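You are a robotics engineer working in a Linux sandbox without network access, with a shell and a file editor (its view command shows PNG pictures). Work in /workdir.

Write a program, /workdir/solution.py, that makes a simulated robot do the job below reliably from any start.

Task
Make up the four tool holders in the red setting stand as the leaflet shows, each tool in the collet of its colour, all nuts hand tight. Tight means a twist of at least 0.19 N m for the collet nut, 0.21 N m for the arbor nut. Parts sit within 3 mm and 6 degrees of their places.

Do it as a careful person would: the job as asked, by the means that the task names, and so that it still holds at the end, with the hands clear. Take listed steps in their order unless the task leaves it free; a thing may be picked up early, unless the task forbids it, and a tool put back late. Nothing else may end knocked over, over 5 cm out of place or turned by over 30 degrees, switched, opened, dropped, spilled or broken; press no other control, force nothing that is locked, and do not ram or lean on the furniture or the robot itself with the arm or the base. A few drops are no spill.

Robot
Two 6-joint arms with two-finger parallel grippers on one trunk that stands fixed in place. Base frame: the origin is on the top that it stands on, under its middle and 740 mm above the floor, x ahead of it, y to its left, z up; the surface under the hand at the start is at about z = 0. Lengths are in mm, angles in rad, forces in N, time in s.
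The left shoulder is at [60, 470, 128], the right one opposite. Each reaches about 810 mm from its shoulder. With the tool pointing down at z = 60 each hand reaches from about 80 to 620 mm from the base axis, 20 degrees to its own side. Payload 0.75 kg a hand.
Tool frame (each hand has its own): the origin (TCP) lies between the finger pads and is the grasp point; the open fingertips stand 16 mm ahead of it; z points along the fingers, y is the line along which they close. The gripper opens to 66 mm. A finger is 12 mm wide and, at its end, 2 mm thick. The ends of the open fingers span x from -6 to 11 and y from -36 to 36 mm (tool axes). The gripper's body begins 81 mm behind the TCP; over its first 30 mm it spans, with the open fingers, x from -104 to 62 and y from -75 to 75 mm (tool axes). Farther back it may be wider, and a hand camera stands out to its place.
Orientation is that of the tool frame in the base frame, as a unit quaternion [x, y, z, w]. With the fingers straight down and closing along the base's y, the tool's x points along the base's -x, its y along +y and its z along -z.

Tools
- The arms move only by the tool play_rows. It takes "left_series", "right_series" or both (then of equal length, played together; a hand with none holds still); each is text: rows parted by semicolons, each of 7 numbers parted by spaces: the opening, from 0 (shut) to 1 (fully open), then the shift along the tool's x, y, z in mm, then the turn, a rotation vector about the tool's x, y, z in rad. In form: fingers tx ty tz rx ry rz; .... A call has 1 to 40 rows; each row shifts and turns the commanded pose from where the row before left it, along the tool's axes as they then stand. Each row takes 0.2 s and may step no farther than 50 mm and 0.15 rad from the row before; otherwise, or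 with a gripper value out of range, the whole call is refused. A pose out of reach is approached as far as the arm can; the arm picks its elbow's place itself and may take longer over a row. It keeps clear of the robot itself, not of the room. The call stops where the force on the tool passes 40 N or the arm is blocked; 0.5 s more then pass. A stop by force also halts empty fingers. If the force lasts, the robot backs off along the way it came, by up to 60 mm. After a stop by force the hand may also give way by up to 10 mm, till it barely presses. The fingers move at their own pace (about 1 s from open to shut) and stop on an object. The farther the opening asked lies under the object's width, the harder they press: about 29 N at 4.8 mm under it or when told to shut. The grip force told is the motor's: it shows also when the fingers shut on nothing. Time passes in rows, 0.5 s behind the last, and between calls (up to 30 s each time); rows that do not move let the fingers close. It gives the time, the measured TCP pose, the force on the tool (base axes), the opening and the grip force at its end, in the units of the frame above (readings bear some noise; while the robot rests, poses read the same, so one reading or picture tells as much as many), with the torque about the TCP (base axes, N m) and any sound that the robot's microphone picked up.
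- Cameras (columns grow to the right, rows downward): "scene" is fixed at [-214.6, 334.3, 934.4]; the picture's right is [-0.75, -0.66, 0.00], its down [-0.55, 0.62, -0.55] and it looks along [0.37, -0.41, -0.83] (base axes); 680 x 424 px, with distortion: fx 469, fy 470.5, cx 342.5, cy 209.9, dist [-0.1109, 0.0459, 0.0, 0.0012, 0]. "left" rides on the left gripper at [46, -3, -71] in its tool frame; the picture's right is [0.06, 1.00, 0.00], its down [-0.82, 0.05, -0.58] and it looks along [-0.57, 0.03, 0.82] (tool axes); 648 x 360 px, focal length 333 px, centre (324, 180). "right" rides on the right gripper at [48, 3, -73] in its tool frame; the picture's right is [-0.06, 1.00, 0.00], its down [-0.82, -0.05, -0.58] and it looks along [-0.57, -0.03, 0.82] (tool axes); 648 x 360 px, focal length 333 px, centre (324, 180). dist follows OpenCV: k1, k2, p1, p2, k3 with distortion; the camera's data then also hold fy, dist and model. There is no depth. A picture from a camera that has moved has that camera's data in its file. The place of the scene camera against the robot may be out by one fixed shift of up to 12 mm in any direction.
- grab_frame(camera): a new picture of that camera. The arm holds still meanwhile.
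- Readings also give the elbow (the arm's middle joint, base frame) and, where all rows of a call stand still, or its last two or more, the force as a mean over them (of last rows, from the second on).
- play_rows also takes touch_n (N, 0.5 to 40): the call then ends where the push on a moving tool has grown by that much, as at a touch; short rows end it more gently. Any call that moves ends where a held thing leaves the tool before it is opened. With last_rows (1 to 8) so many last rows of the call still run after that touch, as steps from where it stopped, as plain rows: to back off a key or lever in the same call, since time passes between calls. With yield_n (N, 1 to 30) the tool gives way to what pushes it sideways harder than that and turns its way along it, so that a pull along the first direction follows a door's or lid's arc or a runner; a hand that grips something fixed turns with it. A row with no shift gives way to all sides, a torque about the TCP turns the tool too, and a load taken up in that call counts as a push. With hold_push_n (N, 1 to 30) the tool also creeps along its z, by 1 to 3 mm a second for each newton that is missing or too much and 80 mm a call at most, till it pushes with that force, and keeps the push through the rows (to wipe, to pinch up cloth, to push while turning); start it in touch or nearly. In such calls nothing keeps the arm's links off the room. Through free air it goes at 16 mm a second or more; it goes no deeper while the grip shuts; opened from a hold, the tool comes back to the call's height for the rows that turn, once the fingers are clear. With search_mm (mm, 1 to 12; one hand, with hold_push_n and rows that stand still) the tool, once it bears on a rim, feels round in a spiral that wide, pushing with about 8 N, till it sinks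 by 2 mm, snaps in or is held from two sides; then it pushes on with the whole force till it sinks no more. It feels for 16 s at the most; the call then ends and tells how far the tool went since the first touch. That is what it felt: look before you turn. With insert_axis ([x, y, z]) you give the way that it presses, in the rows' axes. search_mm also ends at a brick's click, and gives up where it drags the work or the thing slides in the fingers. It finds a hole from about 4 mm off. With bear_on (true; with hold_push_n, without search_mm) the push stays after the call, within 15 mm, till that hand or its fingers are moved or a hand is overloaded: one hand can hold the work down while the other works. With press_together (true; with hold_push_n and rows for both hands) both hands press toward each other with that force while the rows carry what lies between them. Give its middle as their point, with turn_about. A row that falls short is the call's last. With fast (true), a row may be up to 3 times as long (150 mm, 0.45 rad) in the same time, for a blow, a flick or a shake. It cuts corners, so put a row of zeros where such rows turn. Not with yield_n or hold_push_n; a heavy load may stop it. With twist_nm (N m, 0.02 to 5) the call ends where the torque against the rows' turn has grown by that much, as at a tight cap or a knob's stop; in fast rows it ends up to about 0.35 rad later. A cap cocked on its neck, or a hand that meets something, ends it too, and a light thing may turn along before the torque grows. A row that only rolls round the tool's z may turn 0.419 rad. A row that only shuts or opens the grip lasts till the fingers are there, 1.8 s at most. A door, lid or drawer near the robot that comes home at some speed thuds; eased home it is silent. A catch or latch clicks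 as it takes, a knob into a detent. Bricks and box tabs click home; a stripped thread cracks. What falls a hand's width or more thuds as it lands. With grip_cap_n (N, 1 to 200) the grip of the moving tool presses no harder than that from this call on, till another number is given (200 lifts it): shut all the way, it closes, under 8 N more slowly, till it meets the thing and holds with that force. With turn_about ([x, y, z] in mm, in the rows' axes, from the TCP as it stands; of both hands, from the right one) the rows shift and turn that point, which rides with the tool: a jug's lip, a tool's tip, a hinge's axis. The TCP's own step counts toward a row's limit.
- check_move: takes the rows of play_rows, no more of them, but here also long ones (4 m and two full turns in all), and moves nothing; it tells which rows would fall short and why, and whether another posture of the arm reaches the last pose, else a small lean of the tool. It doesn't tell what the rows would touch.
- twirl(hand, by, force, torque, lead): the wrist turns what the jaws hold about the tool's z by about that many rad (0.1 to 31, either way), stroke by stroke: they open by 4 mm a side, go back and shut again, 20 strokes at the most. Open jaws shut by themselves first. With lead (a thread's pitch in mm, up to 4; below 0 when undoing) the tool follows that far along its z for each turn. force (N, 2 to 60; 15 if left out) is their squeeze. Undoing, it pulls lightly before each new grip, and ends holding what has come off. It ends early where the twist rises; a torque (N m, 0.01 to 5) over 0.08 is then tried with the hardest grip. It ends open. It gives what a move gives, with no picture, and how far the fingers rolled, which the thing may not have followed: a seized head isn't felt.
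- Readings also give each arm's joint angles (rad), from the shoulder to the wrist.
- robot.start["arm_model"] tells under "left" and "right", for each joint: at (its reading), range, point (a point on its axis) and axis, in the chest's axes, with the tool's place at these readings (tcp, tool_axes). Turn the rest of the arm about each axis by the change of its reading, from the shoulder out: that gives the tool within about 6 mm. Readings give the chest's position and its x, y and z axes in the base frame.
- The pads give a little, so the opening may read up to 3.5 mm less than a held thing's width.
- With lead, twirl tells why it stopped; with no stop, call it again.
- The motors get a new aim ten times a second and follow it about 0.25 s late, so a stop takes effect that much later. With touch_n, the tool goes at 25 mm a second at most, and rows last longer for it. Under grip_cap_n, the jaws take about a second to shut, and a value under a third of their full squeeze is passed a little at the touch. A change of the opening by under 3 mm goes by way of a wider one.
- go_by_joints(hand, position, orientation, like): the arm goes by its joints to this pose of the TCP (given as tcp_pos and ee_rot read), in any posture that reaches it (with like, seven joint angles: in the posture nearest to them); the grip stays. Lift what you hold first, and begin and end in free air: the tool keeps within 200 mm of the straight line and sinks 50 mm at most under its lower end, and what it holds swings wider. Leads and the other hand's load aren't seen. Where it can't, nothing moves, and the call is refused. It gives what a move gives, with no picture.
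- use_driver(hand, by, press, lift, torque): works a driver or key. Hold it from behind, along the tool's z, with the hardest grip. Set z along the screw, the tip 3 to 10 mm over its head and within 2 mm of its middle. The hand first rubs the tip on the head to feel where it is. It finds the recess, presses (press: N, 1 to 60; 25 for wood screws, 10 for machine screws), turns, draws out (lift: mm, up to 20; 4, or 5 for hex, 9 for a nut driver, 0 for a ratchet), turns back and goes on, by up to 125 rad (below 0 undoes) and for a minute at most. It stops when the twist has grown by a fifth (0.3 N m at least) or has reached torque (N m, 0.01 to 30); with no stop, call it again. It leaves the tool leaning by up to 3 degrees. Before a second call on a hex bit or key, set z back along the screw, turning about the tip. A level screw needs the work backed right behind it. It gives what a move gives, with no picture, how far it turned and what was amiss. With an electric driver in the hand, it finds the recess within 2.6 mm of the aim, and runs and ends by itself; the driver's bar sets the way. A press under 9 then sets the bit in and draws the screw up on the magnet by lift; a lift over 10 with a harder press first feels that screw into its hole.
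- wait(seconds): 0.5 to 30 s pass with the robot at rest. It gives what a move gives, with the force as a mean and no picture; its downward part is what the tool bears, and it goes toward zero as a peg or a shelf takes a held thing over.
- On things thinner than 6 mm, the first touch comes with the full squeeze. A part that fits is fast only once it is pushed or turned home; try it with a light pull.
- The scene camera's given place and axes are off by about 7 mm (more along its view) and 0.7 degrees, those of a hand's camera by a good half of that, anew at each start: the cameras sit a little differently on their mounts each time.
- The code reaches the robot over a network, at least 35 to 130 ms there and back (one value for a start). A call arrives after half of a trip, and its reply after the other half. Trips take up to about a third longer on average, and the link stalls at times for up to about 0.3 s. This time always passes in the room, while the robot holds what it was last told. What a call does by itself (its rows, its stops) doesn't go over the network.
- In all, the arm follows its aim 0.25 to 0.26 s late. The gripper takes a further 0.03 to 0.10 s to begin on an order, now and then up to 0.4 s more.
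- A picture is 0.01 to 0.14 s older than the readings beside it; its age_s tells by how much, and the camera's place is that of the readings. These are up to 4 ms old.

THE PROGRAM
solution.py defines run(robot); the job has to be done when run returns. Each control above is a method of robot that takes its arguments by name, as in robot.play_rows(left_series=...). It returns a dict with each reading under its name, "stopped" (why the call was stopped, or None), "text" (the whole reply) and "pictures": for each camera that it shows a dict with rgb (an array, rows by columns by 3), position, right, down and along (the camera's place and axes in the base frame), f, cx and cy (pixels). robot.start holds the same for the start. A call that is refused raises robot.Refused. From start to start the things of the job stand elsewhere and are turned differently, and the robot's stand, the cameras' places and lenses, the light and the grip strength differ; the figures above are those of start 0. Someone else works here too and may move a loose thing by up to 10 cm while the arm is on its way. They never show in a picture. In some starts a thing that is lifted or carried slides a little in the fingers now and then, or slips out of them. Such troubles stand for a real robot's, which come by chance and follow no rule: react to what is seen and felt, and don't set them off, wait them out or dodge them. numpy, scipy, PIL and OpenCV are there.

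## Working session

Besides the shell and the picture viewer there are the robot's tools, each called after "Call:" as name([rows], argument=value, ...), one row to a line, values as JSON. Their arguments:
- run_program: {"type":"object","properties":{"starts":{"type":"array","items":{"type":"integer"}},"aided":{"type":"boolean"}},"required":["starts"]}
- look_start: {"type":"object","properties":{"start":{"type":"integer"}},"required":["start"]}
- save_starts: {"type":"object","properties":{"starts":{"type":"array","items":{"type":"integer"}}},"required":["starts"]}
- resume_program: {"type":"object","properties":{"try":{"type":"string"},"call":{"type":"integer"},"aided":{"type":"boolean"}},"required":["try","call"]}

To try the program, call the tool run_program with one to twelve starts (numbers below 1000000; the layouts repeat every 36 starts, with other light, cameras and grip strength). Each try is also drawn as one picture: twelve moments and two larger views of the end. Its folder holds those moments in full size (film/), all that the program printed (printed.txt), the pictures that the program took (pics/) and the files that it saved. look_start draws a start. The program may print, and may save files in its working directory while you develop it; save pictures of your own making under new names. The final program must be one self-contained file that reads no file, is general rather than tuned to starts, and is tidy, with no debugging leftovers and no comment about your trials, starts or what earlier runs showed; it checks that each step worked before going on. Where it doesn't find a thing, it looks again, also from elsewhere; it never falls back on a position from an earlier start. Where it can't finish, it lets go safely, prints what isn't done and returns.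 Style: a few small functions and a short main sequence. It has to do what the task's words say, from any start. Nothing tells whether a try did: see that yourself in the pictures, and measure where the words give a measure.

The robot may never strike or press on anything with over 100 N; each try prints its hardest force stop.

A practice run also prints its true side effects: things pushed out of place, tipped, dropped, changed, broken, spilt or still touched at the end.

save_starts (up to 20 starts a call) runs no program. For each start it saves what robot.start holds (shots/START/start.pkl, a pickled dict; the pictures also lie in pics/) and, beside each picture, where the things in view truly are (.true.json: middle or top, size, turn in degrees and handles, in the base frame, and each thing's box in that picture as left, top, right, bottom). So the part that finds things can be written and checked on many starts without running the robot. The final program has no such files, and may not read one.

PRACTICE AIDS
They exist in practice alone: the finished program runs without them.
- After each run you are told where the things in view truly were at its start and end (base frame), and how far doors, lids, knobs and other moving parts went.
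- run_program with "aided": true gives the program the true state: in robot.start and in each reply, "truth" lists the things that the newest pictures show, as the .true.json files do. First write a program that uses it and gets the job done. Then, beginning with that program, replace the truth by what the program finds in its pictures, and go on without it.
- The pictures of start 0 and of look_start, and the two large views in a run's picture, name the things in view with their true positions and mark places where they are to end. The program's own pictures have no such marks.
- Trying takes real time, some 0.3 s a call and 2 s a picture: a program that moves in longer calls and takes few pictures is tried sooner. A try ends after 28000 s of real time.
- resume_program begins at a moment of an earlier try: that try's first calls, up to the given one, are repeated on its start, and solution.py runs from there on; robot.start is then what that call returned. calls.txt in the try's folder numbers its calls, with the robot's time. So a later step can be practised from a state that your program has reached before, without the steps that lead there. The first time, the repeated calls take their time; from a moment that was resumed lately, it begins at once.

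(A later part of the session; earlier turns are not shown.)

```bash
cd /workdir && ls && wc -l src/*.py dev/*.py && cat build.sh
```

```text
build.sh
crop.py
dev
last.sh
lib.py
mont.py
off.py
pics
rect.py
runs
shots
show.py
showlog.py
solution.py
src
start0
t1.py
t10.py
t11.py
t12.py
t13.py
t14.py
t15.py
t16.py
t17.py
t18.py
t19.py
t2.py
t20.py
t21.py
t22.py
t23.py
t24.py
t25.py
t26.py
t3.py
t4.py
t5.py
t6.py
t7.py
t8.py
t9.py
tmp
truths.py
    99 src/a_geometry.py
   217 src/b_solids.py
   212 src/c_vision.py
   159 src/d_arm.py
   153 src/e_room.py
   218 src/f_cell.py
    95 src/g_find.py
   170 src/h_parts.py
   147 src/i_plan.py
   168 src/j_work.py
    54 dev/common.py
    23 dev/e1.py
    29 dev/e2.py
     8 dev/e3.py
    53 dev/hooks.py
    58 dev/k0.py
    26 dev/r1.py
    22 dev/r2.py
     8 dev/r3.py
    26 dev/r4.py
    10 dev/r5.py
    23 dev/v0.py
  1978 total
#!/bin/sh
cd /workdir; cat src/[a-z]_*.py > lib.py; cat lib.py dev/hooks.py "$@" > solution.py; python -c "import ast;ast.parse(open('solution.py').read())"
```

```bash
cd /workdir && cat src/a_geometry.py src/b_solids.py
```

```text
"""Makes up the four tool holders in the red setting stand.

Both arms first calibrate their joints and hand cameras on the stand and survey the table. Each part is then
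looked at from close by, carried to its place in the leaflet's order and checked there.
Lengths are in mm, angles in rad. A pose is a 4 x 4 matrix; a part's z runs along its axis, upward when fitted.
"""
import cv2
import numpy as np
from scipy.optimize import least_squares
from scipy.spatial.transform import Rotation

X, Y, Z = 0, 1, 2
UP = np.array([0.0, 0.0, 1.0])


class Trouble(Exception):
    """A step did not work."""


# ---------------------------------------------------------------- poses

def spin(axis, angle):
    """Pose(s) turned about one axis."""
    i, j = (axis + 1) % 3, (axis + 2) % 3
    pose = np.zeros(np.shape(angle) + (4, 4))
    pose[..., axis, axis] = pose[..., 3, 3] = 1
    pose[..., i, i] = pose[..., j, j] = np.cos(angle)
    pose[..., j, i] = np.sin(angle)
    pose[..., i, j] = -np.sin(angle)
    return pose


def shift(vector):
    pose = np.tile(np.eye(4), np.shape(vector)[:-1] + (1, 1))
    pose[..., :3, 3] = vector
    return pose


def inverse(pose):
    return np.linalg.inv(pose)


def place(pose):
    return pose[..., :3, 3]


def carried(pose, points):
    """Points of a frame, given in the frame's parent."""
    return points @ np.swapaxes(pose[..., :3, :3], -1, -2) + pose[..., None, :3, 3]


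def to_twist(pose):
    """A pose as rotation vector and shift."""
    return np.concatenate([Rotation.from_matrix(pose[..., :3, :3]).as_rotvec(), place(pose)], -1)


def from_twist(twist):
    pose = shift(twist[..., 3:])
    pose[..., :3, :3] = Rotation.from_rotvec(twist[..., :3]).as_matrix()
    return pose


def length(vector):
    return np.linalg.norm(vector, axis=-1)


def unit(vector):
    return vector / (length(vector)[..., None] + 1e-12)


def pointing(point, axis):
    """Pose(s) at a point with z along an axis."""
    axis = np.asarray(axis, float)
    lean = np.arctan2(length(axis[..., :2]), axis[..., 2])
    return shift(point) @ spin(Z, np.arctan2(axis[..., 1], axis[..., 0])) @ spin(Y, lean)


def grid(*axes):
    """All combinations of the given values, one per row."""
    return np.stack(np.meshgrid(*axes, indexing="ij"), -1).reshape(-1, len(axes)).astype(float)


def span(low, high, step):
    return np.linspace(low, high, int(np.ceil(abs(high - low) / step)) + 1)


def circle(count):
    return np.arange(count) * 2 * np.pi / count


def spread(rows, count):
    """So many of the rows, as far from each other as can be by their first three columns."""
    chosen, distance = [0], length(rows[:, :3] - rows[0, :3])
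    while len(chosen) < count:
        chosen.append(distance.argmax())
        distance = np.minimum(distance, length(rows[:, :3] - rows[chosen[-1], :3]))
    return rows[chosen]


# ---------------------------------------------------------------- shapes

# Look of each material: hue and its tolerance (degrees), range of saturation, range of brightness (table = 1).
MATERIALS = {
    "any": (0, 999, -1, 9, -1, 99),
    "steel": (0, 999, -1, 9, -1, 99),
    "dark": (0, 999, -1, 9, -1, 0.55),
    "white": (0, 999, -1, 0.2, 0.6, 99),
    "red": (4, 14, 0.45, 9, 0.15, 99),
    "wood": (32, 10, 0.22, 0.6, 0.5, 99),
    "yellow": (51, 14, 0.45, 9, 0.45, 99),
    "brass": (40, 15, 0.5, 9, 0.2, 99),
    "green": (125, 32, 0.28, 9, 0.15, 99),
    "teal": (180, 14, 0.25, 9, 0.15, 99),
    "blue": (224, 18, 0.3, 9, 0.15, 99),
}
NAMES = list(MATERIALS)
LOOKS = np.array(list(MATERIALS.values()), np.float32)


class Solid:
    """A turned part. Its outline lists (radius, height, material from there on): outward, up and back in."""

    def __init__(self, *outline):
        self.start = np.array([corner[:2] for corner in outline], float)
        step = np.roll(self.start, -1, 0) - self.start
        self.size = length(step)
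        self.way = unit(step)
        self.normal = self.way[:, ::-1] * [1, -1]
        self.offset = (self.normal * self.start).sum(1)
        self.material = np.array([NAMES.index(corner[2]) for corner in outline])
        self.radius, self.top = self.start.max(0)
        self.bottom = self.start[:, 1].min()
        self.middle = (self.top + self.bottom) / 2
        self.bound = np.hypot(self.radius, self.top - self.middle)
        self.skin = self.surface(2.0)

    def surface(self, step):
        """Points spread over the surface."""
        rings = np.vstack([a + span(0, size, step)[:, None] * way for a, way, size in zip(self.start, self.way, self.size)])
        points = [(r * np.cos(a), r * np.sin(a), h) for r, h in rings for a in circle(int(2 * np.pi * r / step) + 1)]
        return np.array(points)

    def holds(self, points):
        """Whether points lie well inside the material."""
        inside = cv2.erode(cv2.fillPoly(np.zeros((200, 64), np.uint8), [np.round(self.start + [0, 80]).astype(np.int32)], 1), np.ones((5, 5)))
        return inside[np.clip(points[:, Z] + 80.5, 0, 199).astype(int), np.minimum(length(points[:, :2]) + 0.5, 63).astype(int)] > 0

    def cast(self, eye, rays):
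        """Distance to the surface along unit rays (infinite for a miss) and the stretch of the outline that is hit."""
        out, up = self.normal.T
        a, b, c = (rays[:, :2] ** 2).sum(1)[:, None], rays[:, :2] @ eye[:2, None], eye[:2] @ eye[:2]
        u, v = self.offset - up * eye[2], up * rays[:, 2:]
        root = out ** 2 * (b * b - a * c) + 2 * b * u * v + a * u * u + c * v * v
        reach = -(out ** 2 * b + u * v + out * np.sqrt(np.abs(root))) / (out ** 2 * a - v * v + 1e-15)
        r = np.sqrt(np.abs(a * reach ** 2 + 2 * b * reach + c)) - self.start[:, 0]
        h = eye[2] + reach * rays[:, 2:] - self.start[:, 1]
        along = r * self.way[:, 0] + h * self.way[:, 1]
        hit = (root >= -1e-9) & (reach > 0) & (np.abs(r * out + h * up) < 0.01) & (along >= 0) & (along <= self.size)
        reach = np.where(hit, reach, np.inf)
        return reach.min(1), reach.argmin(1)

    def edges(self, eye, step):
        """Points on rims and contours as seen from the eye, their tangents and the two stretches that meet there."""
        points, tangents, stretches = [], [], []
        for i, ((r, h), (out, up), way) in enumerate(zip(self.start, self.normal, self.way)):
            if r > 0:
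                a = circle(int(np.clip(2 * np.pi * r / step, 12, 64)))
                points.append(np.c_[r * np.cos(a), r * np.sin(a), h + 0 * a])
                tangents.append(np.c_[-np.sin(a), np.cos(a), 0 * a])
                stretches.append(np.tile([i, (i - 1) % len(self.start)], (len(a), 1)))
            cosine = (self.offset[i] - up * eye[2]) / (out * length(eye[:2]) + 1e-9)
            if out > 0.3 and abs(cosine) < 1:
                count = int(np.clip(self.size[i] / step, 1, 16))
                line = self.start[i] + (np.arange(count)[:, None] + 0.5) / count * self.size[i] * way
                for a in np.arctan2(eye[1], eye[0]) + np.array([-1, 1]) * np.arccos(cosine):
                    points.append(line[:, [0, 0, 1]] * [np.cos(a), np.sin(a), 1])
                    tangents.append(np.tile(way[[0, 0, 1]] * [np.cos(a), np.sin(a), 1], (count, 1)))
                    stretches.append(np.full((count, 2), i))
        return np.vstack(points), np.vstack(tangents), np.vstack(stretches)


def ring(inner, outer, height, wall, face):
    return Solid((inner, 0, face), (outer, 0, wall), (outer, height, face), (inner, height, wall))


def holder(*nose):
    """A steep-taper holder; its origin lies on the face of the flange that rests on the pot."""
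    return Solid((0, -70, "steel"), (4, -70, "steel"), (5.5, -67, "steel"), (5.5, -63, "steel"), (3.5, -61, "steel"),
                 (3.5, -53, "steel"), (8, -53, "steel"), (15.9, 0, "dark"), (22.7, 0, "dark"), (22.7, 20.5, "dark"),
                 *[(r, h, "steel") for r, h in nose])


def collet(bore, colour):
    return Solid((bore, 0, "steel"), (9.5, 0, "steel"), (12.3, 21, colour), (12.5, 21, colour), (12.5, 31, colour),
                 (9.7, 31, colour), (9.7, 34, colour), (bore + 0.9, 34, colour), (bore, 33, colour), (bore, 21, "steel"))


def cutter(radius, height, colour, flutes="steel"):
    return Solid((0, 0, "steel"), (radius, 0, "steel"), (radius, 44.7, colour), (radius, 50.3, "steel"),
                 (radius, 52, flutes), (radius, height, "steel"), (0, height, "steel"))


POT = Solid((8, 13, "red"), (26.66, 13, "red"), (26.66, 83.4, "red"), (26.06, 84, "red"), (17.08, 84, "red"))
POT_PITCH = 85.0
CHUCK = holder((16, 20.5), (16, 56), (12.3, 56), (9.5, 35), (0, 35))
ARBOR = holder((17.5, 20.5), (17.5, 34), (8, 34), (8, 72), (5.7, 72), (5.7, 84), (0, 84))
COLLET_NUT = Solid((16, 0, "dark"), (21.2, 0, "dark"), (21.2, 17, "dark"), (19.5, 17, "dark"), (19.5, 22, "dark"),
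                   (10.6, 22, "dark"), (10.6, 18, "dark"), (16, 18, "dark"))
BRUSH = Solid((8.2, 0, "steel"), (15.5, 0, "teal"), (27.5, 0, "any"), (27.5, 14, "teal"), (15.5, 14, "steel"), (8.2, 14, "steel"))
RACK_POT = Solid((8, 10, "any"), (26.5, 10, "any"), (26.5, 80, "white"), (17.3, 80, "any"))
RACK_PITCH = 90.0
SOCKET = ring(6.8, 20, 16, "any", "any")


class Kind:
    """A kind of part. Its mark is the material that it is sought by; the mark's middle lies at some height of its axis."""

    def __init__(self, name, solid, count, mark, mark_height):
        self.name, self.solid, self.count, self.mark, self.mark_height = name, solid, count, mark, mark_height
        self.edge_points, self.tangents, self.face_points, self.signs = map(np.float32, zip(*map(self.aspect, span(0.02, 3.12, 0.2))))

    def aspect(self, lean, count=40):
        """The part as seen at an angle to its axis: edge points, their tangents, and points on (+) and off (-) its mark."""
        eye = np.array([300 * np.sin(lean), 0, 300 * np.cos(lean) + self.mark_height])
        points, tangents, _ = self.solid.edges(eye, 3.0)
        seen = self.solid.cast(eye, unit(points - eye))[0] > length(points - eye) - 1.5
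        edges = spread(np.c_[points, tangents][seen], count)
        faces = np.vstack([self.solid.skin, self.solid.skin * [1.3, 1.3, 1]])
        reach, stretch = self.solid.cast(eye, unit(faces - eye))
        seen = reach > length(faces - eye) - 1
        marked = np.isfinite(reach) & (self.solid.material[stretch] == NAMES.index(self.mark))
        on = faces[seen & marked] if np.any(seen & marked) else self.mark_height * UP[None]
        faces = np.vstack([spread(on, 12), spread(faces[seen & ~marked], 12)])
        return edges[:, :3] - self.mark_height * UP, edges[:, 3:], faces - self.mark_height * UP, np.repeat([1 / 12, -1 / 12], 12)


KINDS = {kind.name: kind for kind in [
    Kind("brush", BRUSH, 1, "teal", 12),
    Kind("arbor nut", ring(6.2, 15.6, 14, "red", "red"), 1, "red", 10),
    Kind("yellow collet", collet(4.3, "yellow"), 1, "yellow", 28),
    Kind("blue collet", collet(5.3, "blue"), 1, "blue", 28),
    Kind("green collet", collet(6.3, "green"), 1, "green", 28),
    Kind("collet nut", COLLET_NUT, 3, "dark", 14),
    Kind("washer", ring(8.4, 18, 9, "steel", "white"), 1, "white", 8),
    Kind("spacer", ring(8.6, 15, 16, "brass", "steel"), 1, "brass", 10),
    Kind("reamer", cutter(5, 100, "blue"), 1, "blue", 47),
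    Kind("end mill", cutter(6, 83, "green"), 1, "green", 47),
    Kind("drill", cutter(4, 95, "yellow", "brass"), 1, "yellow", 47),
    Kind("arbor", ARBOR, 1, "dark", 10),
    Kind("chuck", CHUCK, 3, "dark", 10),
]}
HOLDERS, NUTS = ("chuck", "arbor"), ("collet nut", "arbor nut")
COLLETS, CUTTERS = ("yellow collet", "blue collet", "green collet"), ("drill", "reamer", "end mill")

# Heights of the parts' origins over the table: when fitted, and when the fingers let go of them or begin to screw.
SEATED = {**dict.fromkeys(HOLDERS, 85), **dict.fromkeys(COLLETS + CUTTERS, 120),
          "collet nut": 131, "spacer": 119, "brush": 135, "washer": 149, "arbor nut": 158}
LET_GO = {**SEATED, **dict.fromkeys(HOLDERS, 100), **dict.fromkeys(COLLETS, 127)}
KEY_HEIGHT = 7.0


class Thing:
    """A solid at a pose."""

    def __init__(self, name, solid, pose):
        self.name, self.solid, self.pose = name, solid, pose
        self.fitted = False

    @property
    def centre(self):
        return place(self.pose) + self.solid.middle * self.axis

    @property
    def axis(self):
        return self.pose[:3, Z]

    def at(self, pose):
        return Thing(self.name, self.solid, pose)

    def skin(self):
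        return carried(self.pose, self.solid.skin)

    def top(self):
        return self.skin()[:, Z].max()

    def underside(self):
        return self.skin()[:, Z].min()


def overlap(thing, others):
    """Whether a thing takes up room that another one has."""
    for other in others:
        if length(other.centre - thing.centre) < thing.solid.bound + other.solid.bound:
            between = inverse(other.pose) @ thing.pose
            inside = other.solid.holds(carried(between, thing.solid.skin)), thing.solid.holds(carried(inverse(between), other.solid.skin))
            if max(map(np.mean, inside)) > 0.08 or other.solid is thing.solid and length(other.centre - thing.centre) < 15:
                return True
    return False


def first_hits(things, eye, rays):
    """For each ray: distance, number of the thing (-1 for none), stretch and material of the first surface."""
    reach = np.full(len(rays), np.inf)
    which, stretch, material = np.full(len(rays), -1), np.full(len(rays), -1), np.zeros(len(rays), int)
    for number, thing in enumerate(things):
        offset = thing.centre - eye
        near = np.flatnonzero(offset @ offset - np.maximum(rays @ offset, 0) ** 2 < thing.solid.bound ** 2)
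        if len(near):
            turn = thing.pose[:3, :3]
            distance, hit = thing.solid.cast((eye - place(thing.pose)) @ turn, rays[near] @ turn)
            nearer = distance < reach[near]
            near, hit = near[nearer], hit[nearer]
            reach[near], which[near], stretch[near], material[near] = distance[nearer], number, hit, thing.solid.material[hit]
    return reach, which, stretch, material
```

```bash
cd /workdir && cat src/d_arm.py src/e_room.py
```

```text
# ---------------------------------------------------------------- arms

UPPER_ARM, FOREARM, HAND = np.array([59.55, 0, 300.0]), 300.0, 199.9
ELBOW_SET = np.arctan2(UPPER_ARM[X], UPPER_ARM[Z])
# The joints stay in these ranges, clear of their stops, a straight elbow and a straight wrist.
JOINT_LOW = np.array([-2.2, -1.6, 0.42, -2.9, 0.2, -2.95])
JOINT_HIGH = np.array([2.2, 1.17, 2.9, 2.9, 2.14, 2.95])
FRICTION = np.array([0.005, 0.0085, 0.009, 0.003, 0.003, 0.005])   # how far each joint trails its command
OPEN = 66.0


def link_poses(joints):
    """Poses of the forearm and of the tool in the shoulder's frame."""
    q = np.moveaxis(joints, -1, 0)
    forearm = spin(Z, q[0]) @ spin(Y, q[1]) @ shift(UPPER_ARM) @ spin(Y, q[2])
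    return forearm, forearm @ shift(FOREARM * UP) @ spin(Z, q[3]) @ spin(Y, q[4]) @ spin(Z, q[5]) @ shift(HAND * UP)


def joints_for(tool):
    """Joints for tool poses in the shoulder's frame; NaN where the wrist is out of reach."""
    wrist = place(tool) - HAND * tool[..., :3, Z]
    out, upper = length(wrist[..., :2]), length(UPPER_ARM)
    cosine = (length(wrist) ** 2 - upper ** 2 - FOREARM ** 2) / (2 * upper * FOREARM)
    bend = np.arccos(np.where((np.abs(cosine) < 1) & (out > 90), cosine, np.nan))
    waist = np.arctan2(wrist[..., Y], wrist[..., X])
    lean = np.arctan2(out, wrist[..., Z]) - np.arctan2(FOREARM * np.sin(bend), upper + FOREARM * np.cos(bend))
    m = spin(Y, -lean - bend) @ spin(Z, -waist) @ tool
    return np.stack([waist, lean - ELBOW_SET, bend + ELBOW_SET, np.arctan2(m[..., 1, 2], m[..., 0, 2]),
                     np.arccos(np.clip(m[..., 2, 2], -1, 1)), np.arctan2(m[..., 2, 1], -m[..., 2, 0])], -1)


def sag(joints):
    """How far gravity pulls the joints beyond their commands."""
    q = np.moveaxis(joints, -1, 0)
    upper, fore = np.sin(q[1] + ELBOW_SET), np.sin(q[1] + q[2])
    pitch = np.cos(q[1] + q[2]) * np.cos(q[3]) * np.sin(q[4]) + fore * np.cos(q[4])
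    return np.stack([0 * fore, 0.010 * upper + 0.009 * fore + 0.003 * pitch, 0.012 * fore + 0.004 * pitch,
                     0 * fore, 0.006 * pitch, 0 * fore], -1)


def straight(start, end, step=12.0):
    """Poses from one to another along a line, the first left out."""
    twist = to_twist(inverse(start) @ end)
    count = int(max(length(twist[3:]) / step, length(twist[:3]) / 0.148)) + 1
    return start @ from_twist(np.linspace(0, 1, count + 1)[1:, None] * twist)


class Arm:
    """One arm with its gripper and camera. Poses and joints are the true ones, as far as the calibration knows them."""

    def __init__(self, robot, side):
        self.robot, self.side = robot, side
        self.sign = 1 if side == "left" else -1
        self.built_shoulder = np.add(robot.start["arm_model"][side]["point"][1], robot.start["chest position"])
        self.read(robot.start)
        picture = robot.start["pictures"][side]
        camera = shift(picture["position"])
        camera[:3, :3] = Rotation.from_matrix(np.transpose([picture["right"], picture["down"], picture["along"]])).as_matrix()
        told = shift(robot.start[side + "_tcp_pos"])
        told[:3, :3] = Rotation.from_quat(robot.start[side + "_ee_rot"]).as_matrix()
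        self.built_mount = inverse(told) @ camera
        self.lens = Lens(picture)
        self.set_errors(np.zeros(15))
        self.opening = OPEN
        self.held, self.in_hand = None, None
        self.forget_command()

    def set_errors(self, errors):
        """Takes the joints' offsets (6), the twist of the camera on its mount (6) and the shoulder's shift (3)."""
        self.errors, self.offsets = errors, errors[:6]
        self.mount = self.built_mount @ from_twist(errors[6:12])
        self.base = shift(self.built_shoulder + errors[12:])

    def read(self, reply):
        angles = np.delete(reply[self.side + "_joint angles"], 2)
        self.reading = angles * [-self.sign, 1, 1, -self.sign, 1, -self.sign]
        self.gap = reply[self.side + "_finger_gap"]
        return reply

    def forget_command(self):
        """Assumes the command that would hold the arm where it is."""
        self.bias = -sag(self.reading)
        self.command = self.reading + self.bias

    @property
    def joints(self):
        return self.reading + self.offsets

    @property
    def tool(self):
        return self.tool_at(self.joints)

    def tool_at(self, joints):
        return self.base @ link_poses(joints)[1]

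    def solve(self, tool, margin=0.0):
        """Joints for tool poses; NaN where they cannot be reached with a margin."""
        joints = joints_for(inverse(self.base) @ tool)
        reading = joints - self.offsets
        return np.where(((reading > JOINT_LOW + margin) & (reading < JOINT_HIGH - margin)).all(-1)[..., None], joints, np.nan)

    def rows(self, commands):
        """Rows of play_rows that lead through commanded joints, in steps that are small enough."""
        poses = [link_poses(self.command)[1]]
        for pose in link_poses(commands)[1]:
            poses.extend(straight(poses[-1], pose, 49.0))
        steps = to_twist(inverse(np.array(poses[:-1])) @ np.array(poses[1:]))
        return [self.row(step) for step in steps]

    def row(self, step=np.zeros(6)):
        return " ".join(f"{value:.5f}" for value in (self.opening / OPEN, *step[3:], *step[:3]))

    def play(self, rows, **options):
        for first in range(0, len(rows), 40):
            reply = self.read(self.robot.play_rows(**{self.side + "_series": ";".join(rows[first:first + 40])}, **options))
            if reply["stopped"]:
                break
        return reply

    def commands_for(self, path):
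        """Commands that take the arm through joints, leading each joint by its friction."""
        path = np.vstack([self.joints, path]) - self.offsets
        lead, leads = np.clip((self.command - self.reading - self.bias) / FRICTION, -1, 1), []
        for step in np.diff(path, axis=0):
            lead = np.where(np.abs(step) > 0.001, np.sign(step), lead)
            leads.append(lead * FRICTION)
        return path[1:] + self.bias + sag(path[0]) - sag(path[1:]) + leads, lead

    def follow(self, path, free=True, **options):
        """Moves through joints and tells whether it got there. In free air the joints' pull is learned anew."""
        start, (commands, lead) = self.reading, self.commands_for(path)
        reply = self.play(self.rows(commands), **options)
        self.command = commands[-1]
        self.bias = self.bias + sag(start) - sag(self.reading)
        lag = self.command - self.reading
        if reply["stopped"] or np.abs(lag).max() > 0.15:
            self.forget_command()
            return False
        if free:
            moved = ((self.reading - start) * lead > 0.002) | (np.abs(self.reading - start) > 0.03)
            self.bias = np.clip(np.where(moved, (self.bias + lag - lead * FRICTION) / 2, self.bias), lag - FRICTION, lag + FRICTION)
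        return True

    def can_follow(self, path):
        """Whether the robot itself finds the way clear of its own body."""
        rows = self.rows(self.commands_for(path[::len(path) // 20 + 1])[0])
        r = self.robot.check_move(**{self.side + "_series": ";".join(rows[:40])})
        dbg("check", len(path), len(rows), {k: v for k, v in r.items() if k != "text"}, r["text"][:300])
        return True

    def look(self):
        picture = self.robot.grab_frame(camera=self.side)["pictures"][self.side]
        return View(self, np.ascontiguousarray(picture["rgb"]), self.reading, self.gap)

    def set_opening(self, opening):
        self.opening = float(np.clip(opening, 0, OPEN))
        self.play([self.row()])


# ---------------------------------------------------------------- free space and travel

def box(low, high, step=15):
    """Points on the faces of a box."""
    points = grid(*[span(a, b, step) for a, b in zip(low, high)])
    return points[((points == low) | (points == high)).any(1)]


HAND_POINTS = np.vstack([box((-24, -75, -100), (24, 75, -80), 17),      # rail
                         box((36, -18, -92), (62, 18, -68), 18),        # camera
                         box((-118, -27, -134), (-45, 27, -98), 19),    # bracket
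                         [(45 * np.cos(a), 45 * np.sin(a), z) for a in circle(8) for z in (-140, -180, -220)]])
FINGER_POINTS = np.array([(x, y, z) for z in (16, 8, 0, -10, -22, -35, -48, -60, -72) for wide in [min(1, (16 - z) / 64)]
                          for x in span(-3 - 23 * wide, 9 + 17 * wide, 14) for y in span(0, 3 + 22 * wide, 14)])


def finger_points(opening):
    finger = FINGER_POINTS + [0, opening / 2, 0]
    return np.vstack([finger, finger * [1, -1, 1]])


FOREARM_POINTS = np.array([(40 * np.cos(a), 40 * np.sin(a), z) for a in circle(6) for z in span(100, 300, 50)])


class Heights:
    """How high the table and all that stands on it rise, widened by several margins. None is kept from a given floor."""
    CELL, CORNER, SHAPE = 2.5, np.array([-300.0, -1000.0]), (500, 800)
    MARGINS = np.array([0, 2.5, 5, 10, 15, 25])

    def __init__(self, points, floor=-np.inf):
        top = np.zeros(self.SHAPE, np.float32)
        np.maximum.at(top, self.cells(points), points[:, Z].astype(np.float32))
        top = cv2.morphologyEx(top, cv2.MORPH_CLOSE, np.ones((3, 3), np.uint8))
        ground = np.minimum(top, floor)
        top[top <= floor] = -99
        layers = [top]
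        for more in np.diff(self.MARGINS):
            size = 2 * int(more / self.CELL) + 1
            layers.append(cv2.dilate(layers[-1], cv2.getStructuringElement(cv2.MORPH_ELLIPSE, (size, size))) + np.float32(more))
        self.layers = np.maximum(np.dstack(layers), ground[..., None])

    def cells(self, points):
        index = np.clip(np.round((points[..., :2] - self.CORNER) / self.CELL), 0, np.array(self.SHAPE) - 1).astype(int)
        return index[..., 0], index[..., 1]

    def top(self, points):
        return self.layers[(*self.cells(points), 0)]

    def clearance(self, points):
        """The widest margin that each set of points keeps; below zero where it touches."""
        kept = (points[..., 2:] > self.layers[self.cells(points)]).all(-2).sum(-1)
        return np.r_[-2.5, self.MARGINS][kept]

    def hides(self, eye, points):
        """Whether something stands between the eye and each point."""
        line = points[..., None, :] + np.linspace(0.04, 0.8, 20)[:, None] * (eye - points)[..., None, :]
        return (line[..., Z] < self.top(line)).any(-1)


def disc(x, y, radius, height):
    points = grid(span(-radius, radius, 4), span(-radius, radius, 4), [height])
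    return points[length(points[:, :2]) <= radius] + [x, y, 0]


def body_points(arm, joints):
    forearm, tool = link_poses(joints)
    return np.concatenate([carried(arm.base @ tool, HAND_POINTS), carried(arm.base @ forearm, FOREARM_POINTS)], 1)


def arm_clearance(arm, heights, joints, opening, load=np.zeros((0, 3))):
    """Clearance of the forearm, the hand and the points of a load (in the tool's frame) at each of the joints."""
    ahead = np.vstack([finger_points(opening), load])
    return np.concatenate([np.minimum(heights.clearance(body_points(arm, part)), heights.clearance(carried(arm.tool_at(part), ahead)))
                           for part in np.array_split(joints, len(joints) // 200 + 1)])


def joint_line(corners, step=0.04):
    return np.vstack([corners[:1]] + [np.linspace(a, b, int(np.abs(b - a).max() / step) + 2)[1:] for a, b in zip(corners, corners[1:])])


def paced(path, pace):
    """The joints of a path that lie a row apart; a pace of 1 is the full speed."""
    poses = link_poses(path)[1]
    steps = to_twist(inverse(poses[:-1]) @ poses[1:])
    effort = np.r_[0, np.cumsum(np.maximum(length(steps[:, :3]) / 0.13, length(steps[:, 3:]) / 43) + 1e-9)]
    marks = np.linspace(0, effort[-1], int(effort[-1] / pace) + 2)[1:]
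    return np.transpose([np.interp(marks, effort, column) for column in path.T])


def raised(arm, joints, rise):
    """The same wrist, drawn up and in."""
    tool = arm.tool_at(joints)
    inward = unit((place(arm.base) - place(tool)) * [1, 1, 0])
    options = arm.solve(shift(rise * UP + np.arange(0, 200, 15)[:, None] * inward) @ tool)
    options = options[~np.isnan(options[:, 0])]
    return options[0] if len(options) else joints


def route(arm, heights, goal):
    """The most direct way to the joints that keeps clear of everything."""
    start = arm.joints
    load = np.zeros((0, 3)) if arm.held is None else carried(arm.in_hand, arm.held.solid.skin[::15])
    ways = [[start, goal]]
    for rise in (40, 90, 160):
        first, last = raised(arm, start, rise), raised(arm, goal, rise)
        tucked = [np.r_[joints[0], -0.5, 1.5, joints[3:]] for joints in (first, last)]
        ways += [[start, first, last, goal], [start, first, raised(arm, (first + last) / 2, rise), last, goal],
                 [start, first, *tucked, last, goal]]
    best, best_shortfall = None, np.inf
    for corners in ways:
        path = joint_line(np.array(corners))
        kept = arm_clearance(arm, heights, path, max(arm.gap, arm.opening), load)
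        tool = place(arm.tool_at(path))
        wanted = np.minimum(25, np.minimum(kept[0] + length(tool - tool[0]) / 5, kept[-1] + length(tool - tool[-1]) / 5))
        shortfall = np.maximum(wanted - 5 - kept, 0).sum() + 100 * np.sum(kept < min(0, kept[0], kept[-1]))
        if shortfall < best_shortfall:
            best, best_shortfall = path, shortfall
        if shortfall == 0:
            break
    if best_shortfall >= 100:
        raise Trouble("no free way for the %s arm" % arm.side)
    return best


def travel(arm, heights, goal, pace=1.0):
    drift = -sag(arm.reading) - arm.bias
    arm.bias, arm.command = arm.bias + drift, arm.command + drift
    path = paced(route(arm, heights, goal), pace)
    if arm.held is not None:
        arm.can_follow(path)
    if not arm.follow(path):
        raise Trouble("the %s arm was stopped on its way" % arm.side)


def glide(arm, goal, step=15.0, **options):
    """Moves the tool along a line."""
    path = arm.solve(straight(arm.tool, goal, step))
    if np.isnan(path).any() or np.abs(np.diff(np.vstack([arm.joints, path]), axis=0)).max() > 0.8:
        raise Trouble("the %s arm cannot reach" % arm.side)
    if not arm.follow(path, **options):
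        raise Trouble("the %s hand was stopped" % arm.side)


def settle(arm, goal, tolerance=1.0, point=np.zeros(3), step=15.0):
    """Brings the tool to a pose in free air, correcting till a point of its frame is in place."""
    for _ in range(5):
        glide(arm, goal, step)
        miss = length(carried(arm.tool, point[None]) - carried(goal, point[None]))[0]
        if miss < tolerance:
            break
    return miss
```

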